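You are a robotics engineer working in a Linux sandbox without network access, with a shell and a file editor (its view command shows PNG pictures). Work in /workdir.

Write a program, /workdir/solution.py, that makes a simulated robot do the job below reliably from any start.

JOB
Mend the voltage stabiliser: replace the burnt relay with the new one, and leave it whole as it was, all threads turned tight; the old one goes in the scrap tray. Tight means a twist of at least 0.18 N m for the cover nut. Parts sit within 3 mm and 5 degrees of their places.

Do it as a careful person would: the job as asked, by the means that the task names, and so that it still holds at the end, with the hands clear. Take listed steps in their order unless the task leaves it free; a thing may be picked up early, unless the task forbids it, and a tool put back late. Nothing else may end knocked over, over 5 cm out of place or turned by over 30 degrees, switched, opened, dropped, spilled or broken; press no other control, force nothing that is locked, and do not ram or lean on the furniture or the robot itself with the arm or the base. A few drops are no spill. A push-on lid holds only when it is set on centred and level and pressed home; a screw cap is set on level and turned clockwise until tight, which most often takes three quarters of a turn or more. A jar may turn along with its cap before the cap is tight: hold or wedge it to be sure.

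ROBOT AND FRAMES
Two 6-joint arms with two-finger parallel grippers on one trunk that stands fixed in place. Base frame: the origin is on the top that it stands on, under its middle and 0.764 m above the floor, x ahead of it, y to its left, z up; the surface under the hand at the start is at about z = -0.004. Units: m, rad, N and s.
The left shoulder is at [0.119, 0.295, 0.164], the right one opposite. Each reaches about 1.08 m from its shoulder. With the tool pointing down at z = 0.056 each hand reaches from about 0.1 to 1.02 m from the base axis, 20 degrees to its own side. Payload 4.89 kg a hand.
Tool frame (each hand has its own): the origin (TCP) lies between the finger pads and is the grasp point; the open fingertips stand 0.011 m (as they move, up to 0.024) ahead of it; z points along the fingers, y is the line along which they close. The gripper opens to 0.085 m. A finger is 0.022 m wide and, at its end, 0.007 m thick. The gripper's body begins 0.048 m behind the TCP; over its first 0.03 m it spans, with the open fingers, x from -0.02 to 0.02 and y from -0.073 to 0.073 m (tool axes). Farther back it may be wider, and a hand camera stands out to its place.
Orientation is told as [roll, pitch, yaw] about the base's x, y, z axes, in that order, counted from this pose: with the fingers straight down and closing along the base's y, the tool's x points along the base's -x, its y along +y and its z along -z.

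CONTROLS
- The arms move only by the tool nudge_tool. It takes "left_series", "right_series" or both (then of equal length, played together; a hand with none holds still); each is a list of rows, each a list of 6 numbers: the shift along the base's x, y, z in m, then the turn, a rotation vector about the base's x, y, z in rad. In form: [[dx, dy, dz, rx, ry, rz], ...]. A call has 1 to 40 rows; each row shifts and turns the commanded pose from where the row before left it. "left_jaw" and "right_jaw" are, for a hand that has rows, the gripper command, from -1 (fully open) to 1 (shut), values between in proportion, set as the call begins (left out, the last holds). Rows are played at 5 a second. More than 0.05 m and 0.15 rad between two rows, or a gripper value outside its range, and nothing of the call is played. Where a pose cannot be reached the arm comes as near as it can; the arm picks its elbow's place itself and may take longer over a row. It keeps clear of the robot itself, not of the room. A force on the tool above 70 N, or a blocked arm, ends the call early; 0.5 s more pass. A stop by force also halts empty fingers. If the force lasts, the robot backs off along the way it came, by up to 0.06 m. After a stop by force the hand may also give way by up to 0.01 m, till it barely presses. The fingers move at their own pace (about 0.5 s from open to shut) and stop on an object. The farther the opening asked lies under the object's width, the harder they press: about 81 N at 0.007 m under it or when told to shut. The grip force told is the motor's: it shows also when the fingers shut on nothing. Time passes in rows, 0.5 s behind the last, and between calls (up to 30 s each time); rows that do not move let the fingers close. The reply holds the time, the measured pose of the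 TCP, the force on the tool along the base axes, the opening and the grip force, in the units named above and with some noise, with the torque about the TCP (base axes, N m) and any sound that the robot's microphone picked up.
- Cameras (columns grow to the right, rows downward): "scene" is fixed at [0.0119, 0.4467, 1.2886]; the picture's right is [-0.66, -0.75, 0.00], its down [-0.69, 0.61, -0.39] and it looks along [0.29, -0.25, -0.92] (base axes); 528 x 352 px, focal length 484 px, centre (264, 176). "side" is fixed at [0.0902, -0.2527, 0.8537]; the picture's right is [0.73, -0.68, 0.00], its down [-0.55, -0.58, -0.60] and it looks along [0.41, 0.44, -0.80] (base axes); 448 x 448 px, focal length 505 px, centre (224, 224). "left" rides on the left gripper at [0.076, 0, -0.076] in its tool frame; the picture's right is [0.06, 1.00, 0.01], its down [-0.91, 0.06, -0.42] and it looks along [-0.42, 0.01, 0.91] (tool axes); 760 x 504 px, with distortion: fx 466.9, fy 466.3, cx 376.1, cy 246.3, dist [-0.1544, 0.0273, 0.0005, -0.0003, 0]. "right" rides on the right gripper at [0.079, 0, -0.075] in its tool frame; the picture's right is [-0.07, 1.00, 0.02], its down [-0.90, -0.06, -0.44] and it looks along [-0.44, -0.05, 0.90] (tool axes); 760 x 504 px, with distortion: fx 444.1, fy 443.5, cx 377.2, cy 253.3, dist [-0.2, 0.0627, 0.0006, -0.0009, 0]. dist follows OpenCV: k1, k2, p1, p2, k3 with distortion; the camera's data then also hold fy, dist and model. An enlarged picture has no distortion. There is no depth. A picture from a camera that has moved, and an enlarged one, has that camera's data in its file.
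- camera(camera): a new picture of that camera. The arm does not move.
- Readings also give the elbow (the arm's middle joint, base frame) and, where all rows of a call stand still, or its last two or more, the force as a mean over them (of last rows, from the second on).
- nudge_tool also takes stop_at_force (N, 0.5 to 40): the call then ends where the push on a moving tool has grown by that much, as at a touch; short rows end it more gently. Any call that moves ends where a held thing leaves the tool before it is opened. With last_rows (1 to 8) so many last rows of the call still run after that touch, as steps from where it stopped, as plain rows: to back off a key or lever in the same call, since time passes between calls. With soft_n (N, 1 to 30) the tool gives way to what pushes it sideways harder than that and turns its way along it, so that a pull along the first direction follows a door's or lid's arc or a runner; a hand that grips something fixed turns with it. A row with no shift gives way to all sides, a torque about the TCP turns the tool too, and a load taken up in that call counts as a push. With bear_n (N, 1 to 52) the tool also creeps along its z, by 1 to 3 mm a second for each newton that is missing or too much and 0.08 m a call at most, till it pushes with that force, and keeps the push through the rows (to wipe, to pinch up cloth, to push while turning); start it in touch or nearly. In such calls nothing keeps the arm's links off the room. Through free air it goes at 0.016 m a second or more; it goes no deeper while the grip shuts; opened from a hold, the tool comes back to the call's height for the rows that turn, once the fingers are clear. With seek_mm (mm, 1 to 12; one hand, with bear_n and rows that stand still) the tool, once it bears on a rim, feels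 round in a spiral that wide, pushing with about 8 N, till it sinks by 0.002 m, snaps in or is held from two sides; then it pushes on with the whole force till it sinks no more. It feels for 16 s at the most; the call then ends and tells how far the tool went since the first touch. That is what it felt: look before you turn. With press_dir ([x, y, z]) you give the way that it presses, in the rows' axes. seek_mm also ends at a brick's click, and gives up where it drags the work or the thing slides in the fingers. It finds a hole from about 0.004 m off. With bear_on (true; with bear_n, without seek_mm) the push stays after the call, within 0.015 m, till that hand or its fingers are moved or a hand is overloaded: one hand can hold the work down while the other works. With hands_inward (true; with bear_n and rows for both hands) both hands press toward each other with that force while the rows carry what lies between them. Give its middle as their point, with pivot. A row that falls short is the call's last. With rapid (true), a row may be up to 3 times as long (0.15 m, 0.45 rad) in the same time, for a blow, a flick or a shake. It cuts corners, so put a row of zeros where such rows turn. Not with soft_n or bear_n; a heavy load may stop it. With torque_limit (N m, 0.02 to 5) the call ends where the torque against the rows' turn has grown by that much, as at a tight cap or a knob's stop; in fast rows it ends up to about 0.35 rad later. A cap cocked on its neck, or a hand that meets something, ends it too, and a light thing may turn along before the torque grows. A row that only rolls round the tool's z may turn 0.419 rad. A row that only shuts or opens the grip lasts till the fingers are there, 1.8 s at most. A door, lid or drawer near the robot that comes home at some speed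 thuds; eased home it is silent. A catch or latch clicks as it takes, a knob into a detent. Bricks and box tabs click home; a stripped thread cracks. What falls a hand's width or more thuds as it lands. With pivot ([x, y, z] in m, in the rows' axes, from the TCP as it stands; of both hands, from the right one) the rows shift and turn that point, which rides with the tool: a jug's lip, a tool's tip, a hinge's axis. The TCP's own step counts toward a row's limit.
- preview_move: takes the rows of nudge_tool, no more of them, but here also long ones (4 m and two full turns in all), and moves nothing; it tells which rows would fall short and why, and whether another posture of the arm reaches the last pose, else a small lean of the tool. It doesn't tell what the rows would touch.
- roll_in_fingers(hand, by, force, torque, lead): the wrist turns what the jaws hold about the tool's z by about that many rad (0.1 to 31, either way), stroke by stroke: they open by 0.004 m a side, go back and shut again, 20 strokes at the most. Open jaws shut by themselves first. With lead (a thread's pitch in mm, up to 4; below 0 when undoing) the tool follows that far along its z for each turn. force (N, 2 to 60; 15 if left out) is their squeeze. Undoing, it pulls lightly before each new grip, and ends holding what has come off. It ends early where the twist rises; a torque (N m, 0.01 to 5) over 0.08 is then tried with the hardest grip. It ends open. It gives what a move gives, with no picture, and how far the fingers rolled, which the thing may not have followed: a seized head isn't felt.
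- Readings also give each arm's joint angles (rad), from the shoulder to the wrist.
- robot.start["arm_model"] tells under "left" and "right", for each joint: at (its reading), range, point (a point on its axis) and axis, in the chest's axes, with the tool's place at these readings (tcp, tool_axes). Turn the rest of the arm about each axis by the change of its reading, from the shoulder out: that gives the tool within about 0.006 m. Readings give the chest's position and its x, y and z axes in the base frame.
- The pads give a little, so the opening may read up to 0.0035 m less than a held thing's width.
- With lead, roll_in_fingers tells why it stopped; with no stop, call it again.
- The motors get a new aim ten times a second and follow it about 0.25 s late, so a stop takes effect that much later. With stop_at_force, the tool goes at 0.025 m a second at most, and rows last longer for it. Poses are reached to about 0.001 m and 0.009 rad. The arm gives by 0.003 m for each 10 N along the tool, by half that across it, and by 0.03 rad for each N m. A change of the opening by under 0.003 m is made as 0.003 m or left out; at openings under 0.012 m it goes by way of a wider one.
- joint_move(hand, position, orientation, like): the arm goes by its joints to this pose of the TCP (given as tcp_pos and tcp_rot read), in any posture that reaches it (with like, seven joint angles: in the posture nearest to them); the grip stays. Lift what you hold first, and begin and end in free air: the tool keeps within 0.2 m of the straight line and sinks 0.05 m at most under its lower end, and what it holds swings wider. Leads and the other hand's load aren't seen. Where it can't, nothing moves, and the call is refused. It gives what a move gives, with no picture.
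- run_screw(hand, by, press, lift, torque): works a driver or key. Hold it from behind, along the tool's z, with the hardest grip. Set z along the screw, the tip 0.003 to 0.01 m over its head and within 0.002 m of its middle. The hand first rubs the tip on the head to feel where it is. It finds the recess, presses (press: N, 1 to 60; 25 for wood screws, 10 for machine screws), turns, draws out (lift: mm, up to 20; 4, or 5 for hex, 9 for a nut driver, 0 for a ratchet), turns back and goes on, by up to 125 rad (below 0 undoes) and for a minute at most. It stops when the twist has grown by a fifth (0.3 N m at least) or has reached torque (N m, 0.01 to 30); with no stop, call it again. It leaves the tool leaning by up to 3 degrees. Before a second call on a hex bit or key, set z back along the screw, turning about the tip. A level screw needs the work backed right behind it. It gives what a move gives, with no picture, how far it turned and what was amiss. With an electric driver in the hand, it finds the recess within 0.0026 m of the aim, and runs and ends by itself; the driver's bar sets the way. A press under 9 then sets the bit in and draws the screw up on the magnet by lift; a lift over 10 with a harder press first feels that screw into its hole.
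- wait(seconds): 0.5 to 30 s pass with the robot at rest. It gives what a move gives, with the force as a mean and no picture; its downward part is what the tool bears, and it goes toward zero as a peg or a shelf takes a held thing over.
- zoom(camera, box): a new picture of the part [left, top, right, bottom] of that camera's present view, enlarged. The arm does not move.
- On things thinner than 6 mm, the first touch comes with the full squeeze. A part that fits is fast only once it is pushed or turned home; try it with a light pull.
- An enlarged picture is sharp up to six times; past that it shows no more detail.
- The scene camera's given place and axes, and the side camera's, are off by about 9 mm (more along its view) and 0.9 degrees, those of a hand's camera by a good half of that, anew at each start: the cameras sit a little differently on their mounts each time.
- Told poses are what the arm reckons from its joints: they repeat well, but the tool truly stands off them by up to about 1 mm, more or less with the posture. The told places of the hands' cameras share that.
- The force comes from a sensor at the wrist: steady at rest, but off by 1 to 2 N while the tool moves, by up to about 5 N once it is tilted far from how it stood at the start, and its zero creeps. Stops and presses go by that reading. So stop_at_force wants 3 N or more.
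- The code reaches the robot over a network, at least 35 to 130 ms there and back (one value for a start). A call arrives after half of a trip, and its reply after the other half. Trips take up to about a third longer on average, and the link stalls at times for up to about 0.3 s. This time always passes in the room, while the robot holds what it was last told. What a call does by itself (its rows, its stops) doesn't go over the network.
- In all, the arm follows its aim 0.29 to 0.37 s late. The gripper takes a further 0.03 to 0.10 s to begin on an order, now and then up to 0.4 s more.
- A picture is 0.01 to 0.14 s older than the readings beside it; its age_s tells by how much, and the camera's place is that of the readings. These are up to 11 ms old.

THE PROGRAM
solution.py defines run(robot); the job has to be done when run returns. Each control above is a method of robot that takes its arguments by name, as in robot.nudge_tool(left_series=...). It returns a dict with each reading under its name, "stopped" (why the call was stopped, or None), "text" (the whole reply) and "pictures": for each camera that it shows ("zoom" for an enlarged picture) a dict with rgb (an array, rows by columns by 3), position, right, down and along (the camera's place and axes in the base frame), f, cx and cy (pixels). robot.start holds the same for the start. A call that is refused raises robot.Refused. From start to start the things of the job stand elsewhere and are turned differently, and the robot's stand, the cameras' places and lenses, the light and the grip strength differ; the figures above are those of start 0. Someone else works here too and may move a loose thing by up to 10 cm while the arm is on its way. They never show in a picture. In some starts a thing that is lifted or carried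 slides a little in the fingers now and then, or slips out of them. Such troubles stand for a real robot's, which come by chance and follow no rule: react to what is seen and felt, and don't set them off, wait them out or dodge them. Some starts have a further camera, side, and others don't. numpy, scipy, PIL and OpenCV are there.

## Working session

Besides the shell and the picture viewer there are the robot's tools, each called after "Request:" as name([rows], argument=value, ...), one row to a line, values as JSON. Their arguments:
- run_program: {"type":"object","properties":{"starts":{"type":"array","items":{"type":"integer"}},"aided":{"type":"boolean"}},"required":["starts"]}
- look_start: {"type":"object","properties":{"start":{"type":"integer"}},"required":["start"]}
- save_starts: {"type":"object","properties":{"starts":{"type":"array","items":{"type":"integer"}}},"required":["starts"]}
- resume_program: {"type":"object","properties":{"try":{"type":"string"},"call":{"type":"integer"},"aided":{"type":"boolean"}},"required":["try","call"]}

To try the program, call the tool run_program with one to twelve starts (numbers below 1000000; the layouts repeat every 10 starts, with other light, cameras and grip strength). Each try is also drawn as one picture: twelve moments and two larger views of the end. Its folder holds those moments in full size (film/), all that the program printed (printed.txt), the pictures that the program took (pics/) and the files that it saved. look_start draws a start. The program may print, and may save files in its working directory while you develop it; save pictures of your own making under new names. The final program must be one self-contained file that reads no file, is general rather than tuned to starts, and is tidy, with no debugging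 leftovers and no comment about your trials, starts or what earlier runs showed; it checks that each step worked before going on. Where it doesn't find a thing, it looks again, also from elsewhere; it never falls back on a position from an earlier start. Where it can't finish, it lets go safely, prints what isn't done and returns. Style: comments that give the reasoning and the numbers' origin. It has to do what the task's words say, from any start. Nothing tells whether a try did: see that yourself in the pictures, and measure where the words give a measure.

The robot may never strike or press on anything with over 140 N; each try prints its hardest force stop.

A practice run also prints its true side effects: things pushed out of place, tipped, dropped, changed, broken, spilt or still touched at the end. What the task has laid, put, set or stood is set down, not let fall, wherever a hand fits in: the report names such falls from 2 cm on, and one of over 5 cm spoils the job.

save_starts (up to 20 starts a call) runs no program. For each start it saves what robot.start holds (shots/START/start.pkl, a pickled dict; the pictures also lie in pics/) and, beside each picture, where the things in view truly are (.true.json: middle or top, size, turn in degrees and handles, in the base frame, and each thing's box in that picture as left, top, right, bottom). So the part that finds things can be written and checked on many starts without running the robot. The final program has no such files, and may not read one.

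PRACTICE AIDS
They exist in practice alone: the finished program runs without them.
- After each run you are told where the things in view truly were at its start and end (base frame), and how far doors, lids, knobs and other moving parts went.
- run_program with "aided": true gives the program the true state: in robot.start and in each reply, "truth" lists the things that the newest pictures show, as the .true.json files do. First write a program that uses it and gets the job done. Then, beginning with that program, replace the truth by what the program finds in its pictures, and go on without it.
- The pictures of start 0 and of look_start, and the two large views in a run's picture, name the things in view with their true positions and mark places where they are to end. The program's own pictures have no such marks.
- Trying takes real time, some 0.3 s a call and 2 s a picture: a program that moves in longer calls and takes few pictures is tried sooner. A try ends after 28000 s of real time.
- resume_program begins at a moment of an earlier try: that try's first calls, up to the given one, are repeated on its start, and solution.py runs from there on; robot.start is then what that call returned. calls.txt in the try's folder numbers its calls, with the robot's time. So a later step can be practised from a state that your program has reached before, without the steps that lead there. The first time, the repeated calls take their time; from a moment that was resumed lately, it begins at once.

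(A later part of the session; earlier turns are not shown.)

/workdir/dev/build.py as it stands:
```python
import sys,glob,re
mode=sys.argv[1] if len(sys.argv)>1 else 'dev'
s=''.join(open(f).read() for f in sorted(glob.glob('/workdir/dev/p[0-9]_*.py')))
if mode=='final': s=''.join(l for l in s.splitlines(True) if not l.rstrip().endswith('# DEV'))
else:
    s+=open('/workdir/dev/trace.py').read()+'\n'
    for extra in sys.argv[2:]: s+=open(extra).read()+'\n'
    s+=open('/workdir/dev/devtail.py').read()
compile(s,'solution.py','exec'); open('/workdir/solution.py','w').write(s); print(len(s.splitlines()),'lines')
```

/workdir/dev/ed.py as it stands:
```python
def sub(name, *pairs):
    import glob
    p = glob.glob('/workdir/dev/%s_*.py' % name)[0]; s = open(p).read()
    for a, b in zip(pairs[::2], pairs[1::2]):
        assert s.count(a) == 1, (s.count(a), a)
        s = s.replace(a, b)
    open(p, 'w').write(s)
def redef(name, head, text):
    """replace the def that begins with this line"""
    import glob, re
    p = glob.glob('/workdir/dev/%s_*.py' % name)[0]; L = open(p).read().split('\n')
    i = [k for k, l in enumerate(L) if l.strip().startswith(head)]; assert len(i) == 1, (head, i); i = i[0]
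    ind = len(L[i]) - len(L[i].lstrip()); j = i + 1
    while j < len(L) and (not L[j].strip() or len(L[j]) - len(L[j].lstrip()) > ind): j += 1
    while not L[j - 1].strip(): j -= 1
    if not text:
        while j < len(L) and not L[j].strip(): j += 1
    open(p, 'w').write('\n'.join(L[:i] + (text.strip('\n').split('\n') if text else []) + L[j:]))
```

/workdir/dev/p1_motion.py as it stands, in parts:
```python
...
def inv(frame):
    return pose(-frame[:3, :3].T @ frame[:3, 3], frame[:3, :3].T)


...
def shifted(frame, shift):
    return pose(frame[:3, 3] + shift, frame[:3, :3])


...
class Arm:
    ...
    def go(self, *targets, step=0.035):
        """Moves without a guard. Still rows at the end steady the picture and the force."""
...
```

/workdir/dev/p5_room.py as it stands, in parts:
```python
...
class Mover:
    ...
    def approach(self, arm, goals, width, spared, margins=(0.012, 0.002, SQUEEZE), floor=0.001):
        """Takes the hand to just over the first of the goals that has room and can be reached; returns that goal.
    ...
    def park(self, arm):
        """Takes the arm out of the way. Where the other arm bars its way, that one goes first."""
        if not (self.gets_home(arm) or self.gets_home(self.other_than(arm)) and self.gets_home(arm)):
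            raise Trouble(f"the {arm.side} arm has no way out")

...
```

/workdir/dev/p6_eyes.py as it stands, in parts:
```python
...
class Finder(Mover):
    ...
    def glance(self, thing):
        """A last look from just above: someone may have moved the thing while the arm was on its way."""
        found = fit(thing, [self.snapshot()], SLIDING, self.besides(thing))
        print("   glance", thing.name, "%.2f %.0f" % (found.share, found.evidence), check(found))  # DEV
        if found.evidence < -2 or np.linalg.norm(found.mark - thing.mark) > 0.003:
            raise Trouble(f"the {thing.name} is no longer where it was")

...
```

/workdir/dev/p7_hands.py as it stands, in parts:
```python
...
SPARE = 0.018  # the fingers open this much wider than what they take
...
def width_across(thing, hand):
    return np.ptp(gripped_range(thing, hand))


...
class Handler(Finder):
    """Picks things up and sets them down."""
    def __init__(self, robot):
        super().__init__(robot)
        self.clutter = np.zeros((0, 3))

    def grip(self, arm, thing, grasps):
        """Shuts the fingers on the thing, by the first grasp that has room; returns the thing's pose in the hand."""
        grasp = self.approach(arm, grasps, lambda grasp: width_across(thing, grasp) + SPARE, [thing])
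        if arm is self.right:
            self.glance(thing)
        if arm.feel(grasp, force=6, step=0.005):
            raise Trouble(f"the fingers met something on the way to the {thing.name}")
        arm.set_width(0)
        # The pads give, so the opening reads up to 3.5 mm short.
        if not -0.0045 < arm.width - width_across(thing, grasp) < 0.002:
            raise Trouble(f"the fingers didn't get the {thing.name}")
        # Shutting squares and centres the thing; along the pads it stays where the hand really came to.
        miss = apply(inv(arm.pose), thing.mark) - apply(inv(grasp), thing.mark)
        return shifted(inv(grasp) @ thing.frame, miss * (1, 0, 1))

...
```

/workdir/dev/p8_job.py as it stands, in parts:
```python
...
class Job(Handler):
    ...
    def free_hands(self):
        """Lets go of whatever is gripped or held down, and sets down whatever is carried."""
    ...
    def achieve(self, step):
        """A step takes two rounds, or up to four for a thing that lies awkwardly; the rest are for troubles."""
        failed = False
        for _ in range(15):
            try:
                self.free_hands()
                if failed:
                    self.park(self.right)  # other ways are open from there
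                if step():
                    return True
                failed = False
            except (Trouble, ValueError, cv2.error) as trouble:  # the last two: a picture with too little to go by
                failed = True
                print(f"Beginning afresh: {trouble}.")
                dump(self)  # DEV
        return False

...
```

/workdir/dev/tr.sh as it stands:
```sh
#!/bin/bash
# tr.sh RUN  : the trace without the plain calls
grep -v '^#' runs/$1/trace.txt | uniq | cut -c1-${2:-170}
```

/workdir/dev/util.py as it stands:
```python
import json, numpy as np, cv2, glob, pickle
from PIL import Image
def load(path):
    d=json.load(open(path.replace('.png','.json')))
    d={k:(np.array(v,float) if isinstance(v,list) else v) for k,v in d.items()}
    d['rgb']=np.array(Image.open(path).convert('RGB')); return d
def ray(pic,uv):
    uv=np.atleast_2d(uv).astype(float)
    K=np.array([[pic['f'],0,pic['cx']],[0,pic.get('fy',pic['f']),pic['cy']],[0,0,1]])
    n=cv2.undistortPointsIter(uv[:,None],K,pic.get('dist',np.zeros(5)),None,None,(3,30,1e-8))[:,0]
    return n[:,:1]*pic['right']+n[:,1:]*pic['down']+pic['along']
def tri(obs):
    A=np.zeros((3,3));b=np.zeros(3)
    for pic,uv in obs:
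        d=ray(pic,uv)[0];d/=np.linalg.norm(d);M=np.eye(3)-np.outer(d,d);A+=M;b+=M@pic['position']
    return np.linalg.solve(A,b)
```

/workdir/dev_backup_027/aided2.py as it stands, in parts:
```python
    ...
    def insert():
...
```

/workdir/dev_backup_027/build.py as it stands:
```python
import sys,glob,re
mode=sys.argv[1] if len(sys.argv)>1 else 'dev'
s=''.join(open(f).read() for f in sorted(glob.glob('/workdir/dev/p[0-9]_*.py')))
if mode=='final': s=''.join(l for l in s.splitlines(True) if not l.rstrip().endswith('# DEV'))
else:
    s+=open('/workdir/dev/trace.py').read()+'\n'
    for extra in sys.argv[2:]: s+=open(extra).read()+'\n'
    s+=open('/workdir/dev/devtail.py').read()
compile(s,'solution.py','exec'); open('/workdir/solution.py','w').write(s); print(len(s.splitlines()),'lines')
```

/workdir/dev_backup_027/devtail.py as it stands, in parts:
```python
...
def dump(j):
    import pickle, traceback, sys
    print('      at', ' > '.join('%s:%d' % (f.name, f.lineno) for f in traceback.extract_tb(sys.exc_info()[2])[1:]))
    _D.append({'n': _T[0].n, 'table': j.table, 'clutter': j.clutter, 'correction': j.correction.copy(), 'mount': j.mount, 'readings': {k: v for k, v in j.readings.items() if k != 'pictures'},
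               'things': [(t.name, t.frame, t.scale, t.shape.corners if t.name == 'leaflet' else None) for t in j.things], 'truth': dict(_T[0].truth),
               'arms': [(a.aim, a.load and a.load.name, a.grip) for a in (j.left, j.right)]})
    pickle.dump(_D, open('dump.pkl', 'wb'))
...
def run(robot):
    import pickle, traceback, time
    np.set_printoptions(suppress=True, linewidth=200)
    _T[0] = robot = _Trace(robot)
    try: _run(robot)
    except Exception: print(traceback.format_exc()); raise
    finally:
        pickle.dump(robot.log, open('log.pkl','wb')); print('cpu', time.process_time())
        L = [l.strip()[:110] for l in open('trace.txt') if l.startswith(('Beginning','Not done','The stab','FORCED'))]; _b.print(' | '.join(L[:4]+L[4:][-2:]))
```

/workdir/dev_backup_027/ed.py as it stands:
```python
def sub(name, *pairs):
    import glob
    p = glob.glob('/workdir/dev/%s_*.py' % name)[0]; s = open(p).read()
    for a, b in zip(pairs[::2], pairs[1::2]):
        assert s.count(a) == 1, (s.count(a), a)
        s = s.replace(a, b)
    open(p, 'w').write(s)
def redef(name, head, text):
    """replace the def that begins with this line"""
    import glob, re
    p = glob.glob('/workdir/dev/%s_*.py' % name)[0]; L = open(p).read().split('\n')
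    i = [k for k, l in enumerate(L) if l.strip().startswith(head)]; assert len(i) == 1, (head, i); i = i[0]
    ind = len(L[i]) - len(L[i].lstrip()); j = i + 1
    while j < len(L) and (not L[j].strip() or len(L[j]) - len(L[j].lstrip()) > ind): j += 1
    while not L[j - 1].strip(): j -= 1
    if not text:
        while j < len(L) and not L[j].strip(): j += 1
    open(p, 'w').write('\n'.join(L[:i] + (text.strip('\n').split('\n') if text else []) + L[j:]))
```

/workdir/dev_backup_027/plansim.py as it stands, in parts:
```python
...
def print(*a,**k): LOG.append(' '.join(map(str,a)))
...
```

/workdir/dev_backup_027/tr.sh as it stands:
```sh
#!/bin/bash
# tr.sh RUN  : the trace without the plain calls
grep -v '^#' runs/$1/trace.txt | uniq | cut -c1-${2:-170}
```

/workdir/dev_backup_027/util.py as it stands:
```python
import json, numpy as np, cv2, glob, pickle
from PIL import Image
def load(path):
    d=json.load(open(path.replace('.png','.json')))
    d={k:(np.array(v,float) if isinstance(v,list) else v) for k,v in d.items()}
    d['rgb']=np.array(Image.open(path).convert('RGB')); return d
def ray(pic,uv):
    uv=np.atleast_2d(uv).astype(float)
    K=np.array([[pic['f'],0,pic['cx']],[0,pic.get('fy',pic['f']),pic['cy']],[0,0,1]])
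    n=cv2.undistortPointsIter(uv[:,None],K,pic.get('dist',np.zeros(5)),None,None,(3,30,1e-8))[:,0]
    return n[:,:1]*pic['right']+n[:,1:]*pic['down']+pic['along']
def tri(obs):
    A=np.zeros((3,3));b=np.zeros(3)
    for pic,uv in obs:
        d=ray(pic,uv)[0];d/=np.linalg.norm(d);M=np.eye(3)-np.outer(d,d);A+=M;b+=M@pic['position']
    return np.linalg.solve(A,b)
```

```bash
cd /workdir && python - <<'E'
import sys; sys.path.insert(0,'dev')
from ed import *
sub('p7','''        self.clutter = np.zeros((0, 3))
''','''        self.clutter, self.failed_grasps = np.zeros((0, 3)), []
''',
'''        """Shuts the fingers on the thing, by the first grasp that has room; returns the thing's pose in the hand."""
        grasp = self.approach(arm, grasps, lambda grasp: width_across(thing, grasp) + SPARE, [thing])
''','''        """Shuts the fingers on the thing; returns its pose in the hand. Of the grasps that have room, it takes
        the first that hasn't failed yet."""
        def failures(grasp):
            return sum(np.abs(grasp - failed).max() < 0.04 for failed in self.failed_grasps)

        def opening(grasp):
            return width_across(thing, grasp) + SPARE

        grasp = self.approach(arm, sorted(grasps, key=failures), opening, [thing])
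        self.failed_grasps.append(grasp)
''',
'''        # Shutting squares and centres''','''        self.failed_grasps.clear()
        # Shutting squares and centres''')
sub('p8','''        """A step takes two rounds, or up to four for a thing that lies awkwardly; the rest are for troubles."""
        failed = False
        for _ in range(15):
            try:
                self.free_hands()
                if failed:
                    self.park(self.right)  # other ways are open from there
                if step():
                    return True
                failed = False
''','''        """A step takes two rounds, and each fall costs up to three more. Eight failures in a row are no chance."""
        failures = 0
        for _ in range(45):
            try:
                self.free_hands()
                if failures:
                    self.park(self.right)  # other ways are open from there
                if step():
                    return True
                failures = 0
''','''                failed = True
                print(f"Beginning afresh: {trouble}.")
                dump(self)  # DEV
''','''                print(f"Setback: {trouble}.")
                dump(self)  # DEV
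                failures += 1
                if failures == 12:
                    break
''','Eight failures in a row are no chance','Twelve failures in a row are no chance')
E
sed -i "s/'Beginning'/'Setback'/" dev/devtail.py; sed -i "s/'Beg'/'Set'/g; s/'Beg '/'Set '/; s/Beginning afresh: /Setback: /" dev/plansim.py; grep -n "Beg" dev/*.py dev/*.sh tmp/v2.py | head
cat > dev/exp12.py <<'E'
# practice hook: twice, the load hangs 26 mm lower than the program believes; and once a phantom touch
_S = {'n': 0}
_sd = Handler.set_down
def _set_down(self, arm, frames, margins):
    _S['n'] += 1
    if _S['n'] == 1 or (arm is self.left and 'old' not in _S):
        if arm is self.left: _S['old'] = 1
        print('FORCED belief 26 mm high', arm.load.name)
        arm.load.frame = shifted(arm.load.frame, 0.026 * Z); arm.grip = inv(arm.pose) @ arm.load.frame
    if arm.load is self.nut and 'nut' not in _S:
        _S['nut'] = 1; print('FORCED phantom touch')
        def lower(goal, early=0, late=0):
            del arm.lower; arm.go(shifted(goal, 0.026 * Z)); return 0.026
        arm.lower = lower
    return _sd(self, arm, frames, margins)
Handler.set_down = _set_down
E
sed -n '/def achieve/,/return False/p' dev/p8_job.py
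```

```text
    def achieve(self, step):
        """A step takes two rounds, and each fall costs up to three more. Twelve failures in a row are no chance."""
        failures = 0
        for _ in range(45):
            try:
                self.free_hands()
                if failures:
                    self.park(self.right)  # other ways are open from there
                if step():
                    return True
                failures = 0
            except (Trouble, ValueError, cv2.error) as trouble:  # the last two: a picture with too little to go by
                print(f"Setback: {trouble}.")
                dump(self)  # DEV
                failures += 1
                if failures == 12:
                    break
        return False
```

```bash
cd /workdir && python - <<'E'
import sys; sys.path.insert(0,'dev')
from ed import *
sub('p7','''        self.failed_grasps.append(grasp)
        if arm is self.right:
            self.glance(thing)
''','''        if arm is self.right:
            self.glance(thing)
        self.failed_grasps.append(grasp)  # until it has worked
''')
sub('p8','''"""A step takes two rounds, and each fall costs up to three more. Twelve failures in a row are no chance."""''',
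 '''"""A step takes two rounds, and each fall costs up to three more. A dozen failures in a row aren't chance."""''')
E
python dev/build.py dev dev/exp12.py
```

```text
1804 lines
```

Request:
run_program(starts=[46,26,53,8], aided=true)

```text
start 46: the program ran to its end; ended at 962 s after 502 calls; force stops 0; side effects: none; picture: runs/034_start46/film.png
truly, at the start (base frame, m): stabiliser chassis middle [0.313, 0.001, 0.039], turned -64.0 degrees; stabiliser cover middle [0.313, 0.0, 0.049], turned -64.0 degrees; new relay middle [0.187, -0.133, 0.007], turned -95.0 degrees; cover nut middle [0.348, 0.018, 0.08], turned -64.0 degrees; scrap top [0.326, 0.288, -0.002], turned -100.0 degrees; stabiliser leaflet middle [0.531, -0.105, 0.127], turned -106.0 degrees; scrap tray middle [0.326, 0.288, 0.009], turned -100.0 degrees
truly, at the end (base frame, m): stabiliser chassis middle [0.313, 0.002, 0.039], turned -68.0 degrees; stabiliser cover middle [0.314, 0.001, 0.049], turned -68.0 degrees; new relay middle [0.315, -0.043, 0.037], turned 114.0 degrees; cover nut middle [0.349, 0.016, 0.08], turned -77.0 degrees; burnt relay middle [0.343, 0.28, 0.019], turned -84.0 degrees; scrap top [0.327, 0.288, -0.002], turned -100.0 degrees; stabiliser leaflet middle [0.531, -0.105, 0.127], turned -106.0 degrees; white lamp wire middle [0.842, 0.597, 0.205]; taped tail of the lead middle [0.636, 0.735, -0.003]
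FORCED belief 26 mm high new relay | FORCED phantom touch | Setback: the nut touched down too early. | FORCED belief 26 mm high burnt relay | The stabiliser is mended.

start 26: the program ran to its end; ended at 1505 s after 1228 calls; force stops 0; side effects: none; picture: runs/034_start26/film.png
truly, at the start (base frame, m): stabiliser chassis middle [0.313, 0.001, 0.039], turned -64.0 degrees; stabiliser cover middle [0.313, 0.0, 0.049], turned -64.0 degrees; new relay middle [0.187, -0.133, 0.007], turned -95.0 degrees; cover nut middle [0.348, 0.018, 0.08], turned -64.0 degrees; scrap top [0.326, 0.288, -0.002], turned -100.0 degrees; stabiliser leaflet middle [0.531, -0.105, 0.127], turned -106.0 degrees; white lamp wire middle [0.842, 0.597, 0.205]; scrap tray middle [0.326, 0.288, 0.009], turned -100.0 degrees
truly, at the end (base frame, m): stabiliser chassis middle [0.314, 0.001, 0.039], turned -62.0 degrees; stabiliser cover middle [0.141, -0.181, 0.042], turned 124.0 degrees; new relay middle [0.321, -0.043, 0.037], turned 117.0 degrees; cover nut middle [0.439, 0.18, 0.002], turned 8.0 degrees; burnt relay middle [0.342, 0.281, 0.019], turned -82.0 degrees; scrap top [0.326, 0.288, -0.002], turned -100.0 degrees; stabiliser leaflet middle [0.531, -0.105, 0.127], turned -106.0 degrees; white lamp wire middle [0.842, 0.597, 0.205]; taped tail of the lead middle [0.636, 0.735, -0.003]
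FORCED belief 26 mm high new relay | FORCED phantom touch | Setback: the nut touched down too early. | FORCED belief 26 mm high burnt relay | Setback: the right hand has no room to get there. | Not done: put the cover on; screw the nut tight.

start 53: the program ran to its end; ended at 942 s after 482 calls; force stops 0; side effects: none; picture: runs/034_start53/film.png
truly, at the start (base frame, m): stabiliser chassis middle [0.35, 0.203, 0.041], turned -79.0 degrees; stabiliser cover middle [0.35, 0.203, 0.051], turned -79.0 degrees; new relay middle [0.297, -0.048, 0.01], turned -88.0 degrees; cover nut middle [0.389, 0.21, 0.083], turned -79.0 degrees; scrap top [0.208, 0.375, 0.001], turned -76.0 degrees; white lamp wire middle [0.64, 0.889, 0.207]
truly, at the end (base frame, m): stabiliser chassis middle [0.353, 0.204, 0.041], turned -79.0 degrees; stabiliser cover middle [0.354, 0.203, 0.051], turned -79.0 degrees; new relay middle [0.348, 0.159, 0.04], turned -80.0 degrees; cover nut middle [0.392, 0.211, 0.083], turned 39.0 degrees; burnt relay middle [0.216, 0.371, 0.022], turned -169.0 degrees; scrap top [0.208, 0.375, 0.001], turned -76.0 degrees; white lamp wire middle [0.64, 0.889, 0.207]; old tape strip middle [0.277, -0.363, -0.001]
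FORCED belief 26 mm high new relay | FORCED phantom touch | Setback: the nut touched down too early. | FORCED belief 26 mm high burnt relay | The stabiliser is mended.

start 8: the program ran to its end; ended at 902 s after 456 calls; force stops 0; side effects: none; picture: runs/034_start8/film.png
truly, at the start (base frame, m): stabiliser chassis middle [0.45, 0.085, 0.044], turned -126.0 degrees; stabiliser cover middle [0.45, 0.085, 0.054], turned -126.0 degrees; new relay middle [0.305, -0.127, 0.012], turned -73.0 degrees; cover nut middle [0.482, 0.062, 0.086], turned 49.0 degrees; scrap top [0.432, 0.3, 0.003], turned -115.0 degrees; stabiliser leaflet middle [0.698, 0.003, 0.131], turned -85.0 degrees; scrap tray middle [0.432, 0.3, 0.014], turned -115.0 degrees
truly, at the end (base frame, m): stabiliser chassis middle [0.448, 0.086, 0.044], turned -127.0 degrees; stabiliser cover middle [0.449, 0.085, 0.054], turned -127.0 degrees; new relay middle [0.412, 0.06, 0.042], turned 53.0 degrees; cover nut middle [0.48, 0.062, 0.085], turned -20.0 degrees; burnt relay middle [0.439, 0.299, 0.024], turned -137.0 degrees; scrap top [0.432, 0.3, 0.003], turned -115.0 degrees
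FORCED belief 26 mm high new relay | Setback: the new relay slipped out of the fingers. | FORCED phantom touch | Setback: the nut touched down too early. | FORCED belief 26 mm high burnt relay | The stabiliser is mended.
```

```bash
cd /workdir && dev/tr.sh 034_start26 190 | sed -n '/done: take the nut off/,$p' | head -44; grep "preview" runs/034_start26/trace.txt | tail -3; cat dev/lab.py | head -70; cat tmp/v2.py
```

```text
== done: take the nut off 390.4
   refit cover 0.69 203 @[315   0  48] tilt 0 ERR [ 0.4  0.5 -1. ] yaw -0.3 truetilt 0
   glance cover 0.77 53 @[315  -1  48] tilt 0 ERR [ 0.4  0.5 -1. ] yaw -0.4 truetilt 0
   refit cover 0.78 252 @[ 285 -318   42] tilt 0 ERR [ 0.4  0.1 -0.2] yaw 0.3 truetilt 0
== done: take the cover off 448.7
   tray 0.76 @[326 289   9] tilt 0 ERR [0.4 0.6 0. ] yaw -0.8 truetilt 0
   refit chassis 0.82 531 @[314   0  38] tilt 0 ERR [ 0.1 -0.2 -0.7] yaw -0.4 truetilt 0
FORCED belief 26 mm high burnt relay
   tray 0.75 @[327 289   9] tilt 0 ERR [1.  0.6 0. ] yaw -0.9 truetilt 0
   refit burnt relay 0.58 77 @[343 281  19] tilt 0 ERR [0.6 0.1 0.2] yaw -0.4 truetilt 0
== done: put the burnt relay in the scrap tray 564.9
   refit chassis 0.83 574 @[314   0  38] tilt 0 ERR [ 0.   0.  -0.8] yaw -0.3 truetilt 0
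   refit new relay 0.62 98 @[ 240 -201   15] tilt 0 ERR [ 0.3 -0.5  0.2] yaw 1.2 truetilt 0
   glance new relay 0.73 48 @[ 240 -202   15] tilt 0 ERR [ 0.2 -0.6  0.2] yaw 0.1 truetilt 0
   grip new relay 0.71 29 moved 0.2 was @[321 -43  80] tilt 0 ERR [-0.2  0.4 -0.8] yaw 0.4 truetilt 0
   refit chassis 0.83 528 @[314   1  38] tilt 0 ERR [ 0.5 -0.4 -0.8] yaw -0.4 truetilt 0
   refit new relay 0.76 102 @[321 -43  36] tilt 0 ERR [ 0.1 -0.3 -0.6] yaw 1.1 truetilt 0
== done: plug the new relay in 641.8
   refit chassis 0.83 529 @[314   1  38] tilt 0 ERR [ 0.4 -0.4 -0.9] yaw -0.4 truetilt 0
   refit cover 0.76 242 @[ 285 -318   42] tilt 0 ERR [ 0.5  0.1 -0.2] yaw 0.3 truetilt 0
   glance cover 0.78 55 @[ 285 -318   42] tilt 0 ERR [ 0.3  0.2 -0.2] yaw 0.2 truetilt 0
   grip cover 0.37 5 moved -2.4 was @[314   0 153] tilt 0 ERR [ 0.3 -0.5  6.8] yaw -0.3 truetilt 0
Setback: the cover slid in the fingers.
      at put_cover_on:1575 > fetch:1397 > check_grip:1118
Setback: the cover slipped out of the fingers.
      at free_hands:1371 > put_aside:1376 > put_on_table:1286 > _set_down:1771 > set_down:1254 > approach:969 > travel:945 > go:228 > play:216
   refit cover 0.77 251 @[ 221 -231   42] tilt 0 ERR [ 0.2  0.3 -0.2] yaw 0.3 truetilt 0
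   glance cover 0.78 57 @[ 221 -231   42] tilt 0 ERR [ 0.1  0.4 -0.2] yaw 0.2 truetilt 0
Setback: the cover slipped out of the fingers.
      at put_cover_on:1575 > fetch:1396 > approach:969 > travel:945 > go:228 > play:216
   refit cover 0.12 -90 @[ 307 -126  127] tilt 5 ERR [ 6.8 36.5 81.7] yaw -13.7 truetilt 3
   searched cover 0.76 233 @[ 301 -161   45] tilt 3 ERR [ 0.6  0.6 -0.4] yaw 0.5 truetilt 3
   refit cover 0.74 232 @[ 300 -162   44] tilt 3 ERR [ 0.4  0.2 -0.6] yaw 0.4 truetilt 3
   glance cover 0.84 65 @[ 301 -162   44] tilt 3 ERR [ 0.8  0.3 -0.6] yaw 0.5 truetilt 3
   refit chassis 0.83 536 @[315   1  38] tilt 0 ERR [ 0.5 -0.5 -0.8] yaw -0.4 truetilt 0
   refit cover 0.81 271 @[ 216 -244   42] tilt 0 ERR [ 0.2 -0.  -0.2] yaw 0.3 truetilt 0
   glance cover 0.03 -31 @[ 216 -244   42] tilt 0 ERR [ 75.3 -62.7  -0.2] yaw 0.9 truetilt 0
Setback: the cover is no longer where it was.
      at put_cover_on:1575 > fetch:1394 > take:1217 > grip:1203 > glance:1109
   refit chassis 0.83 531 @[314   1  38] tilt 0 ERR [ 0.5 -0.5 -0.7] yaw -0.4 truetilt 0
   refit cover 0.05 -133 @[ 213 -245   42] tilt 0 ERR [ 72.3 -63.5  -0.2] yaw -2.1 truetilt 0
   searched cover 0.73 216 @[ 142 -181   42] tilt 0 ERR [ 0.7 -0.2 -0.2] yaw -0.1 truetilt 0
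   refit cover 0.77 261 @[ 142 -181   42] tilt 0 ERR [ 0.9 -0.2 -0.2] yaw -0.1 truetilt 0
Setback: the right hand has no room to get there.
#1225 preview right hand would fall short: row 5, 6, 7, 8 (row 5: the arm would meet the robot's body; short by 0.011 m and 
#1226 preview right hand would fall short: row 10 (row 10: the arm would meet the robot's body; short by 0.06 m and 0.0 rad;
#1227 preview every row is in reach
import sys,os,glob,json,pickle,time
sys.path.insert(0,'/workdir/dev')
from util import load
for _f in sorted(glob.glob('/workdir/dev/p[0-9]_*.py')): exec(compile(open(_f).read(),_f,'exec'))
np.set_printoptions(suppress=True,linewidth=200,precision=2)
def shots(run,cam='right',zoom=False):
    """(picture, reply) of a run, in order"""
    log=pickle.load(open(run+'/log.pkl','rb'))
    files=[f for f in sorted(glob.glob(run+'/pics/*.png'))][-len(log):]
    out=[]
    for f,l in zip(files,log):
        kind=f.split('_')[-1][:-4]; assert kind==(l['kw']['camera'] if l['name']=='camera' else 'zoom'),(f,l['kw'])
        if l['kw']['camera']==cam and (zoom or kind!='zoom'):
            l['file']=f; l['T']={t['name']:t for t in l.get('truth') or []}; out.append((load(f),l))
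    return out
def tool(l,side='right'):
    return pose(l[side+'_tcp_pos'],Rotation.from_euler('xyz',l[side+'_tcp_rot']).as_matrix()@np.diag([-1.,1,-1]))
def truth_frame(t):
    return level(*t['centre'][:2],t['foot_top_z'][0],np.radians(t['yaw']))
def overlay(view,things,k=1,crop=None,size=None,gain=1.0):
    im=cv2.resize(view.rgb,None,fx=k,fy=k,interpolation=cv2.INTER_CUBIC); im=np.clip(im*gain,0,255).astype(np.uint8)
    cs,_=cv2.findContours(cv2.resize(view.valid,None,fx=k,fy=k),cv2.RETR_LIST,cv2.CHAIN_APPROX_NONE); cv2.drawContours(im,cs,-1,(0,120,255),1)
    for t in things:
        px,o,c,sh=(a[0] for a in drawn_edges(view,t.shape.samples,t.frame[None],t.scale)); P=t.world(t.shape.samples[:,0])
        for u in things: sh&=~u.shape.hides(u.local(P),u.local(view.place))
        for p in px[sh]: cv2.circle(im,tuple(int(round(x)) for x in (p+0.5)*k-0.5),1,(0,255,0),-1)
    if crop is not None:
        p=view.project(crop.corners)*k; c=(p.min(0)+p.max(0))/2; h=np.ptp(p,axis=0).max()*0.7
        im=cv2.warpAffine(im,np.array([[1,0,h-c[0]],[0,1,h-c[1]]])*size/2/h,(size,size),flags=cv2.INTER_AREA)
    return im
def grid(ims,cols,out='/workdir/tmp/m.png',scale=1):
    h=max(i.shape[0] for i in ims); w=max(i.shape[1] for i in ims); W=np.zeros((h*-(-len(ims)//cols),w*cols,3),np.uint8)
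    for k,i in enumerate(ims): W[k//cols*h:k//cols*h+i.shape[0],k%cols*w:k%cols*w+i.shape[1]]=i
    cv2.imwrite(out,cv2.resize(W,None,fx=scale,fy=scale,interpolation=cv2.INTER_AREA)[...,::-1])
def measure(parts,frame,scale,views,spacing=1.0,reaches=(0.004,0.003,0.002,0.0015,0.001,0.0007),only=None):
    """fit each part's bounds"""
    parts=[(c.copy(),col) for c,col in parts]
    for reach in reaches:
        whole=Thing('w',Shape(2,*parts),frame,scale)
        for i,(c,col) in enumerate(parts):
            if only and i not in only: continue
            t=Thing('p',Shape(spacing,(c,col)),frame,scale)
            f=[e for v in views if (e:=edges_found(v,t,[whole],reach))]
            if not f: continue
            P,N,m,w,ps,_=(np.concatenate(x) for x in zip(*f)); lo,hi=c.min(0),c.max(0); fr=(t.local(P)*1000-lo)/(hi-lo); n=N@frame[:3,:3]
            thin=hi[2]-lo[2]<0.2
            if thin: fr[:,2]=0.5
            J=np.c_[n*(1-fr),n*fr]; d=np.zeros(6)
            for wd in np.linspace(.6,.2,5)*reach:
                W=w**2/(1+((m+J@d)/wd)**2); d=-np.linalg.solve((J.T*W)@J+0.3*np.eye(6),(J.T*W)@m)
            d=d*1000/scale; parts[i]=(lo+d[:3]+(c-lo)/(hi-lo)*(hi+d[3:]-lo-d[:3]),col)
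    return parts
def bounds(parts):
    for c,_ in parts: print('  ',np.c_[c.min(0),c.max(0)].round(1).ravel(),'mid',((c.min(0)+c.max(0))/2).round(2)[:2])
def perr(t,tr):
    c=t.corners; lo,hi=t.shape.corners.min(0),t.shape.corners.max(0)
    if t.shape is CHASSIS: lo[2]=0
    return (t.world((lo+hi)/2)-tr['centre'])*1000
def yawerr(a,b,per=360): return (np.degrees(a)-b+per/2)%per-per/2
def dataset(s):
    S=shots(f'/workdir/runs/015_start{s}'); d=np.load(f'/workdir/tmp/C{s}.npz'); C=d['C']; T={}
    for p,l in S: T.update(l['T'])
    M=mount_of(s)
    return [View(p,C,hand_parts(cam_pose(p)@inv(M),0.085)) for p,l in S],float(d['zt']),T,T['stabiliser chassis']['size'][0]/.1775
def cam_pose(p): return pose(p['position'],Rotation.from_matrix(np.column_stack([p['right'],p['down'],p['along']])).as_matrix())
def mount_of(s,side='right'):
    st=pickle.load(open(f'/workdir/shots/{s}/start.pkl','rb')); return inv(tool(st,side))@cam_pose(st['pictures'][side])
def lying(T,sc):
    t=T['new relay']; R=rot(np.radians(t['yaw'])*Z)@rot(-np.pi/2*Y)
    return Thing('r',NEW_RELAY,pose(t['centre']-R@Z*0.0217*sc,R),sc)
__name__='x'
exec(open('/workdir/dev/plansim.py').read())
import builtins
P=builtins.print
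np.set_printoptions(suppress=True,precision=3,linewidth=200)
class Stop(Exception): pass
def why(j,arm,frame,width,obstacles=None,margin=MARGIN,floor=0.012,from_itself=0.005):
    obstacles=j.obstacles(arm) if obstacles is None else obstacles
    out=[]
    if not arm.can_take(frame):
        m=arm.wrist(frame[:3,3],frame[:3,2])[0]
        return ['cant r%.3f roll%.2f span%.3f'%(np.linalg.norm((m-arm.base)[:2]),arm.roll(frame),np.linalg.norm(arm.span(frame)))]
    parts=bulk(arm,frame,width); hand=parts[-1:]+([arm.load.at(frame@arm.grip)] if arm.load else []); moving=hand+parts[2:-1]
    c=np.concatenate([p.corners for p in moving])
    if c[:,2].min()<=j.table+floor: out.append('floor %.3f'%(c[:,2].min()-j.table))
    if not ((FENCE[0]<c[:,:2])&(c[:,:2]<FENCE[1])).all(): out.append('fence')
    for i,p in enumerate(moving):
        for o in obstacles:
            if p.gap(o)<=margin: out.append('%s%d-%s %.3f'%(p.name,i,o.name,p.gap(o)))
    for p in hand:
        for i,l in enumerate(parts[:5]):
            if p.gap(l)<=from_itself: out.append('self%d %.3f'%(i,p.gap(l)))
    return out
def until(seed,drops,text,n=1):
    global dump
    d0=dump; J=[]
    def dump(j):
        d0(j)
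        if text in LOG[-2]:
            J.append(j)
            if len(J)>=n: raise Stop
    try: dry(seed,drops)
    except Stop: pass
    finally: dump=d0
    P('\n'.join(LOG[-8:])); return J[-1]
```

```bash
cd /workdir && sed -n '70,200p' dev/lab.py; grep -v "^   " runs/034_start26/trace.txt | awk '/no longer where/{f=1} f' | sed -n '8,40p' | cut -c1-200; grep -c Setback runs/034_start26/trace.txt
```

```text
    return Thing('r',NEW_RELAY,pose(t['centre']-R@Z*0.0217*sc,R),sc)
def check(t): return ''
def hand_parts(t,w): return [apply(t,p) for p in finger_boxes(w)]

def restore(run,k=0):
    d=pickle.load(open(run+'/dump.pkl','rb'))[k]
    class R: Refused=KeyError
    r=R(); r.start=d['readings']; j=Job(r); j.table,j.clutter,j.mount=d['table'],d['clutter'],d['mount']; j.correction[:]=d['correction']
    by={t.name:t for t in (j.chassis,j.cover,j.nut,j.old,j.new,j.tray)}
    for n,f,sc,c in d['things']:
        t=by.get(n) or Thing(n,solid(4,c*1000)); t.frame,t.scale=f,sc; j.things.append(t)
    for a,(aim,l,g) in zip((j.left,j.right),d['arms']): a.aim,a.load,a.grip=aim,by.get(l),g
    j.d=d; return j
def why(j,arm,frame,width,*spared):
    P=bulk(arm,frame,width)
    if not arm.can_take(frame): return 'no bulk (roll %.2f)'%arm.roll(frame)
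    hand=P[-1:]+([arm.load.at(frame@arm.grip)] if arm.load else []); O=j.obstacles(arm,*spared)
    g=sorted((p.gap(o),p.name+str(i),o.name+(str(k-len(O)+8) if o.name=='arm' else '')) for i,p in enumerate(P+hand[1:]) if i>=2 for k,o in enumerate(O))
    own=[min(p.gap(l) for p in hand) for l in P[:5]]
    return ' '.join('%s-%s %.0f'%(a,b,1000*d) for d,a,b in g[:2])+' own %s low %.0f'%((np.array(own)*1000).round().astype(int),1000*(min(p.corners[:,2].min() for p in hand+P[2:])-j.table))
def views_of(run,j,ns):
    log=pickle.load(open(run+'/log.pkl','rb')); files=sorted(glob.glob(run+'/pics/*.png'),key=lambda f:int(os.path.basename(f).split('_')[0]))[-len(log):]
    W=[];T={}
    for f,l in zip(files,log):
        if l['n'] in ns:
            p=load(f); W.append(View(p,j.correction,hand_parts(cam_pose(p)@j.correction@inv(j.mount),0.085))); T.update({t['name']:t for t in l.get('truth') or []})
    return W,T
import re
def events(run,pat,k=3):
    L=open(run+'/trace.txt').read(); log=[l['n'] for l in pickle.load(open(run+'/log.pkl','rb'))]
    for m in re.finditer(pat,L):
        n=int(re.findall(r'#(\d+)',L[max(0,m.start()-3000):m.start()])[-1]); yield [i for i in log if i<=n+1][-k:], L[m.start():L.index('\n',m.start())]
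def centre(t): return t.world((t.shape.corners.min(0)+t.shape.corners.max(0))/2)
def calib(run):
    class J: pass
    j=J(); L=open(run+'/trace.txt').read(); g=np.array(re.findall(r'calibration \[(.*?)\]',L)[-1].split(),float)/1000
    j.correction=pose(g[:3],rot(g[3:6])); j.table=g[6]; j.scale=float(re.findall(r'box \S+ (\S+)',L)[-1])
    n=pickle.load(open(run+'/log.pkl','rb')); f=sorted(glob.glob(run+'/pics/*.png'),key=lambda f:int(os.path.basename(f).split('_')[0]))[-len(n)]
    m=re.search(r'#%d t\d+ nudge r (\[.*?\]) (\[.*?\])'%(n[0]['n']-1),L); j.mount=inv(tool({'right_tcp_pos':eval(m[1]),'right_tcp_rot':eval(m[2])}))@cam_pose(load(f))@j.correction
    return j
#452 preview every row is in reach
#453 t876 nudge r [0.2638, 0.0064, 0.1802] [-0.002, -0.094, 1.354] F [0.7, 0.9, 1.0] T [-0.11, 0.15, 0.02] w 0.0851 0.1   
#455 preview every row is in reach
#456 t881 nudge r [0.2713, 0.069, 0.181] [0.004, -0.098, -0.55] F [0.4, 1.2, 1.0] T [-0.1, 0.1, -0.01] w 0.0851 0.1   
#458 preview every row is in reach
#459 t887 nudge r [0.2466, -0.2398, 0.2249] [-0.002, 0.25, -0.81] F [-0.1, 1.2, 0.6] T [-0.16, 0.03, 0.05] w 0.0851 0.1   
#461 preview every row is in reach
#462 t892 nudge r [0.1901, -0.2576, 0.2213] [0.003, -0.101, 1.091] F [0.4, 0.8, 0.7] T [-0.11, 0.11, 0.01] w 0.0851 0.1   
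#464 preview every row is in reach
#465 t896 nudge r [0.2483, -0.2639, 0.2213] [-0.004, -0.101, 2.986] F [-0.3, 0.9, 0.7] T [-0.12, 0.0, 0.04] w 0.0851 0.0   
#467 preview every row is in reach
#468 t904 nudge r [0.2089, -0.2139, 0.2067] [0.003, -0.396, 2.88] F [-1.1, 0.4, 0.6] T [-0.04, -0.12, 0.03] w 0.0851 0.1   
#470 preview every row is in reach
#471 t907 nudge r [0.1894, -0.235, 0.2061] [0.004, -0.401, 2.475] F [-0.6, 1.0, -0.1] T [-0.12, -0.02, 0.05] w 0.0851 0.1   
#473 preview every row is in reach
#474 t917 nudge r [0.1556, -0.1062, 0.2062] [0.0, -0.403, -1.417] F [0.2, 1.4, 0.5] T [-0.06, 0.12, 0.0] w 0.0851 0.0   
#475 t918 nudge r [0.1557, -0.1061, 0.2061] [0.0, -0.403, -1.426] F [0.3, 1.6, 1.3] T [-0.06, 0.13, -0.01] w 0.0851 0.1   
Setback: the right hand has no room to get there.
#477 preview every row is in reach
#478 t930 nudge r [0.36, -0.1998, 0.3601] [-0.003, -0.002, 1.569] F [-0.3, 1.0, 0.7] T [-0.11, 0.02, 0.02] w 0.0851 0.1   
#479 preview every row is in reach
#480 t935 nudge r [0.3253, 0.0186, 0.1789] [-0.002, -0.103, -3.028] F [-0.3, 0.9, 0.8] T [-0.09, -0.01, 0.05] w 0.0851 0.1   
#482 preview every row is in reach
#483 t940 nudge r [0.2634, 0.0052, 0.1793] [0.004, -0.1, 1.351] F [0.5, 0.9, 0.3] T [-0.1, 0.13, 0.02] w 0.0851 0.1   
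#485 preview every row is in reach
#486 t945 nudge r [0.2714, 0.0679, 0.1793] [0.002, -0.098, -0.548] F [0.4, 0.7, 1.0] T [-0.06, 0.12, 0.0] w 0.0851 0.0   
#488 preview every row is in reach
#489 t950 nudge r [0.1547, -0.1069, 0.2052] [-0.001, -0.403, -1.424] F [0.3, 1.6, 0.9] T [-0.05, 0.14, 0.0] w 0.0851 0.1   
#491 preview every row is in reach
#492 t960 nudge r [0.1891, -0.2364, 0.2058] [-0.002, -0.398, 2.477] F [-0.7, 0.9, 0.7] T [-0.13, -0.07, 0.06] w 0.0851 0.1   
#493 t962 nudge r [0.1892, -0.2364, 0.2058] [-0.002, -0.398, 2.475] F [-0.5, 1.1, 0.8] T [-0.16, -0.04, 0.06] w 0.0851 0.1   
#495 preview every row is in reach
#496 t964 nudge r [0.2081, -0.2145, 0.2056] [0.002, -0.4, 2.878] F [-1.2, 0.8, 0.5] T [-0.1, -0.14, 0.04] w 0.0851 0.0   
16
```

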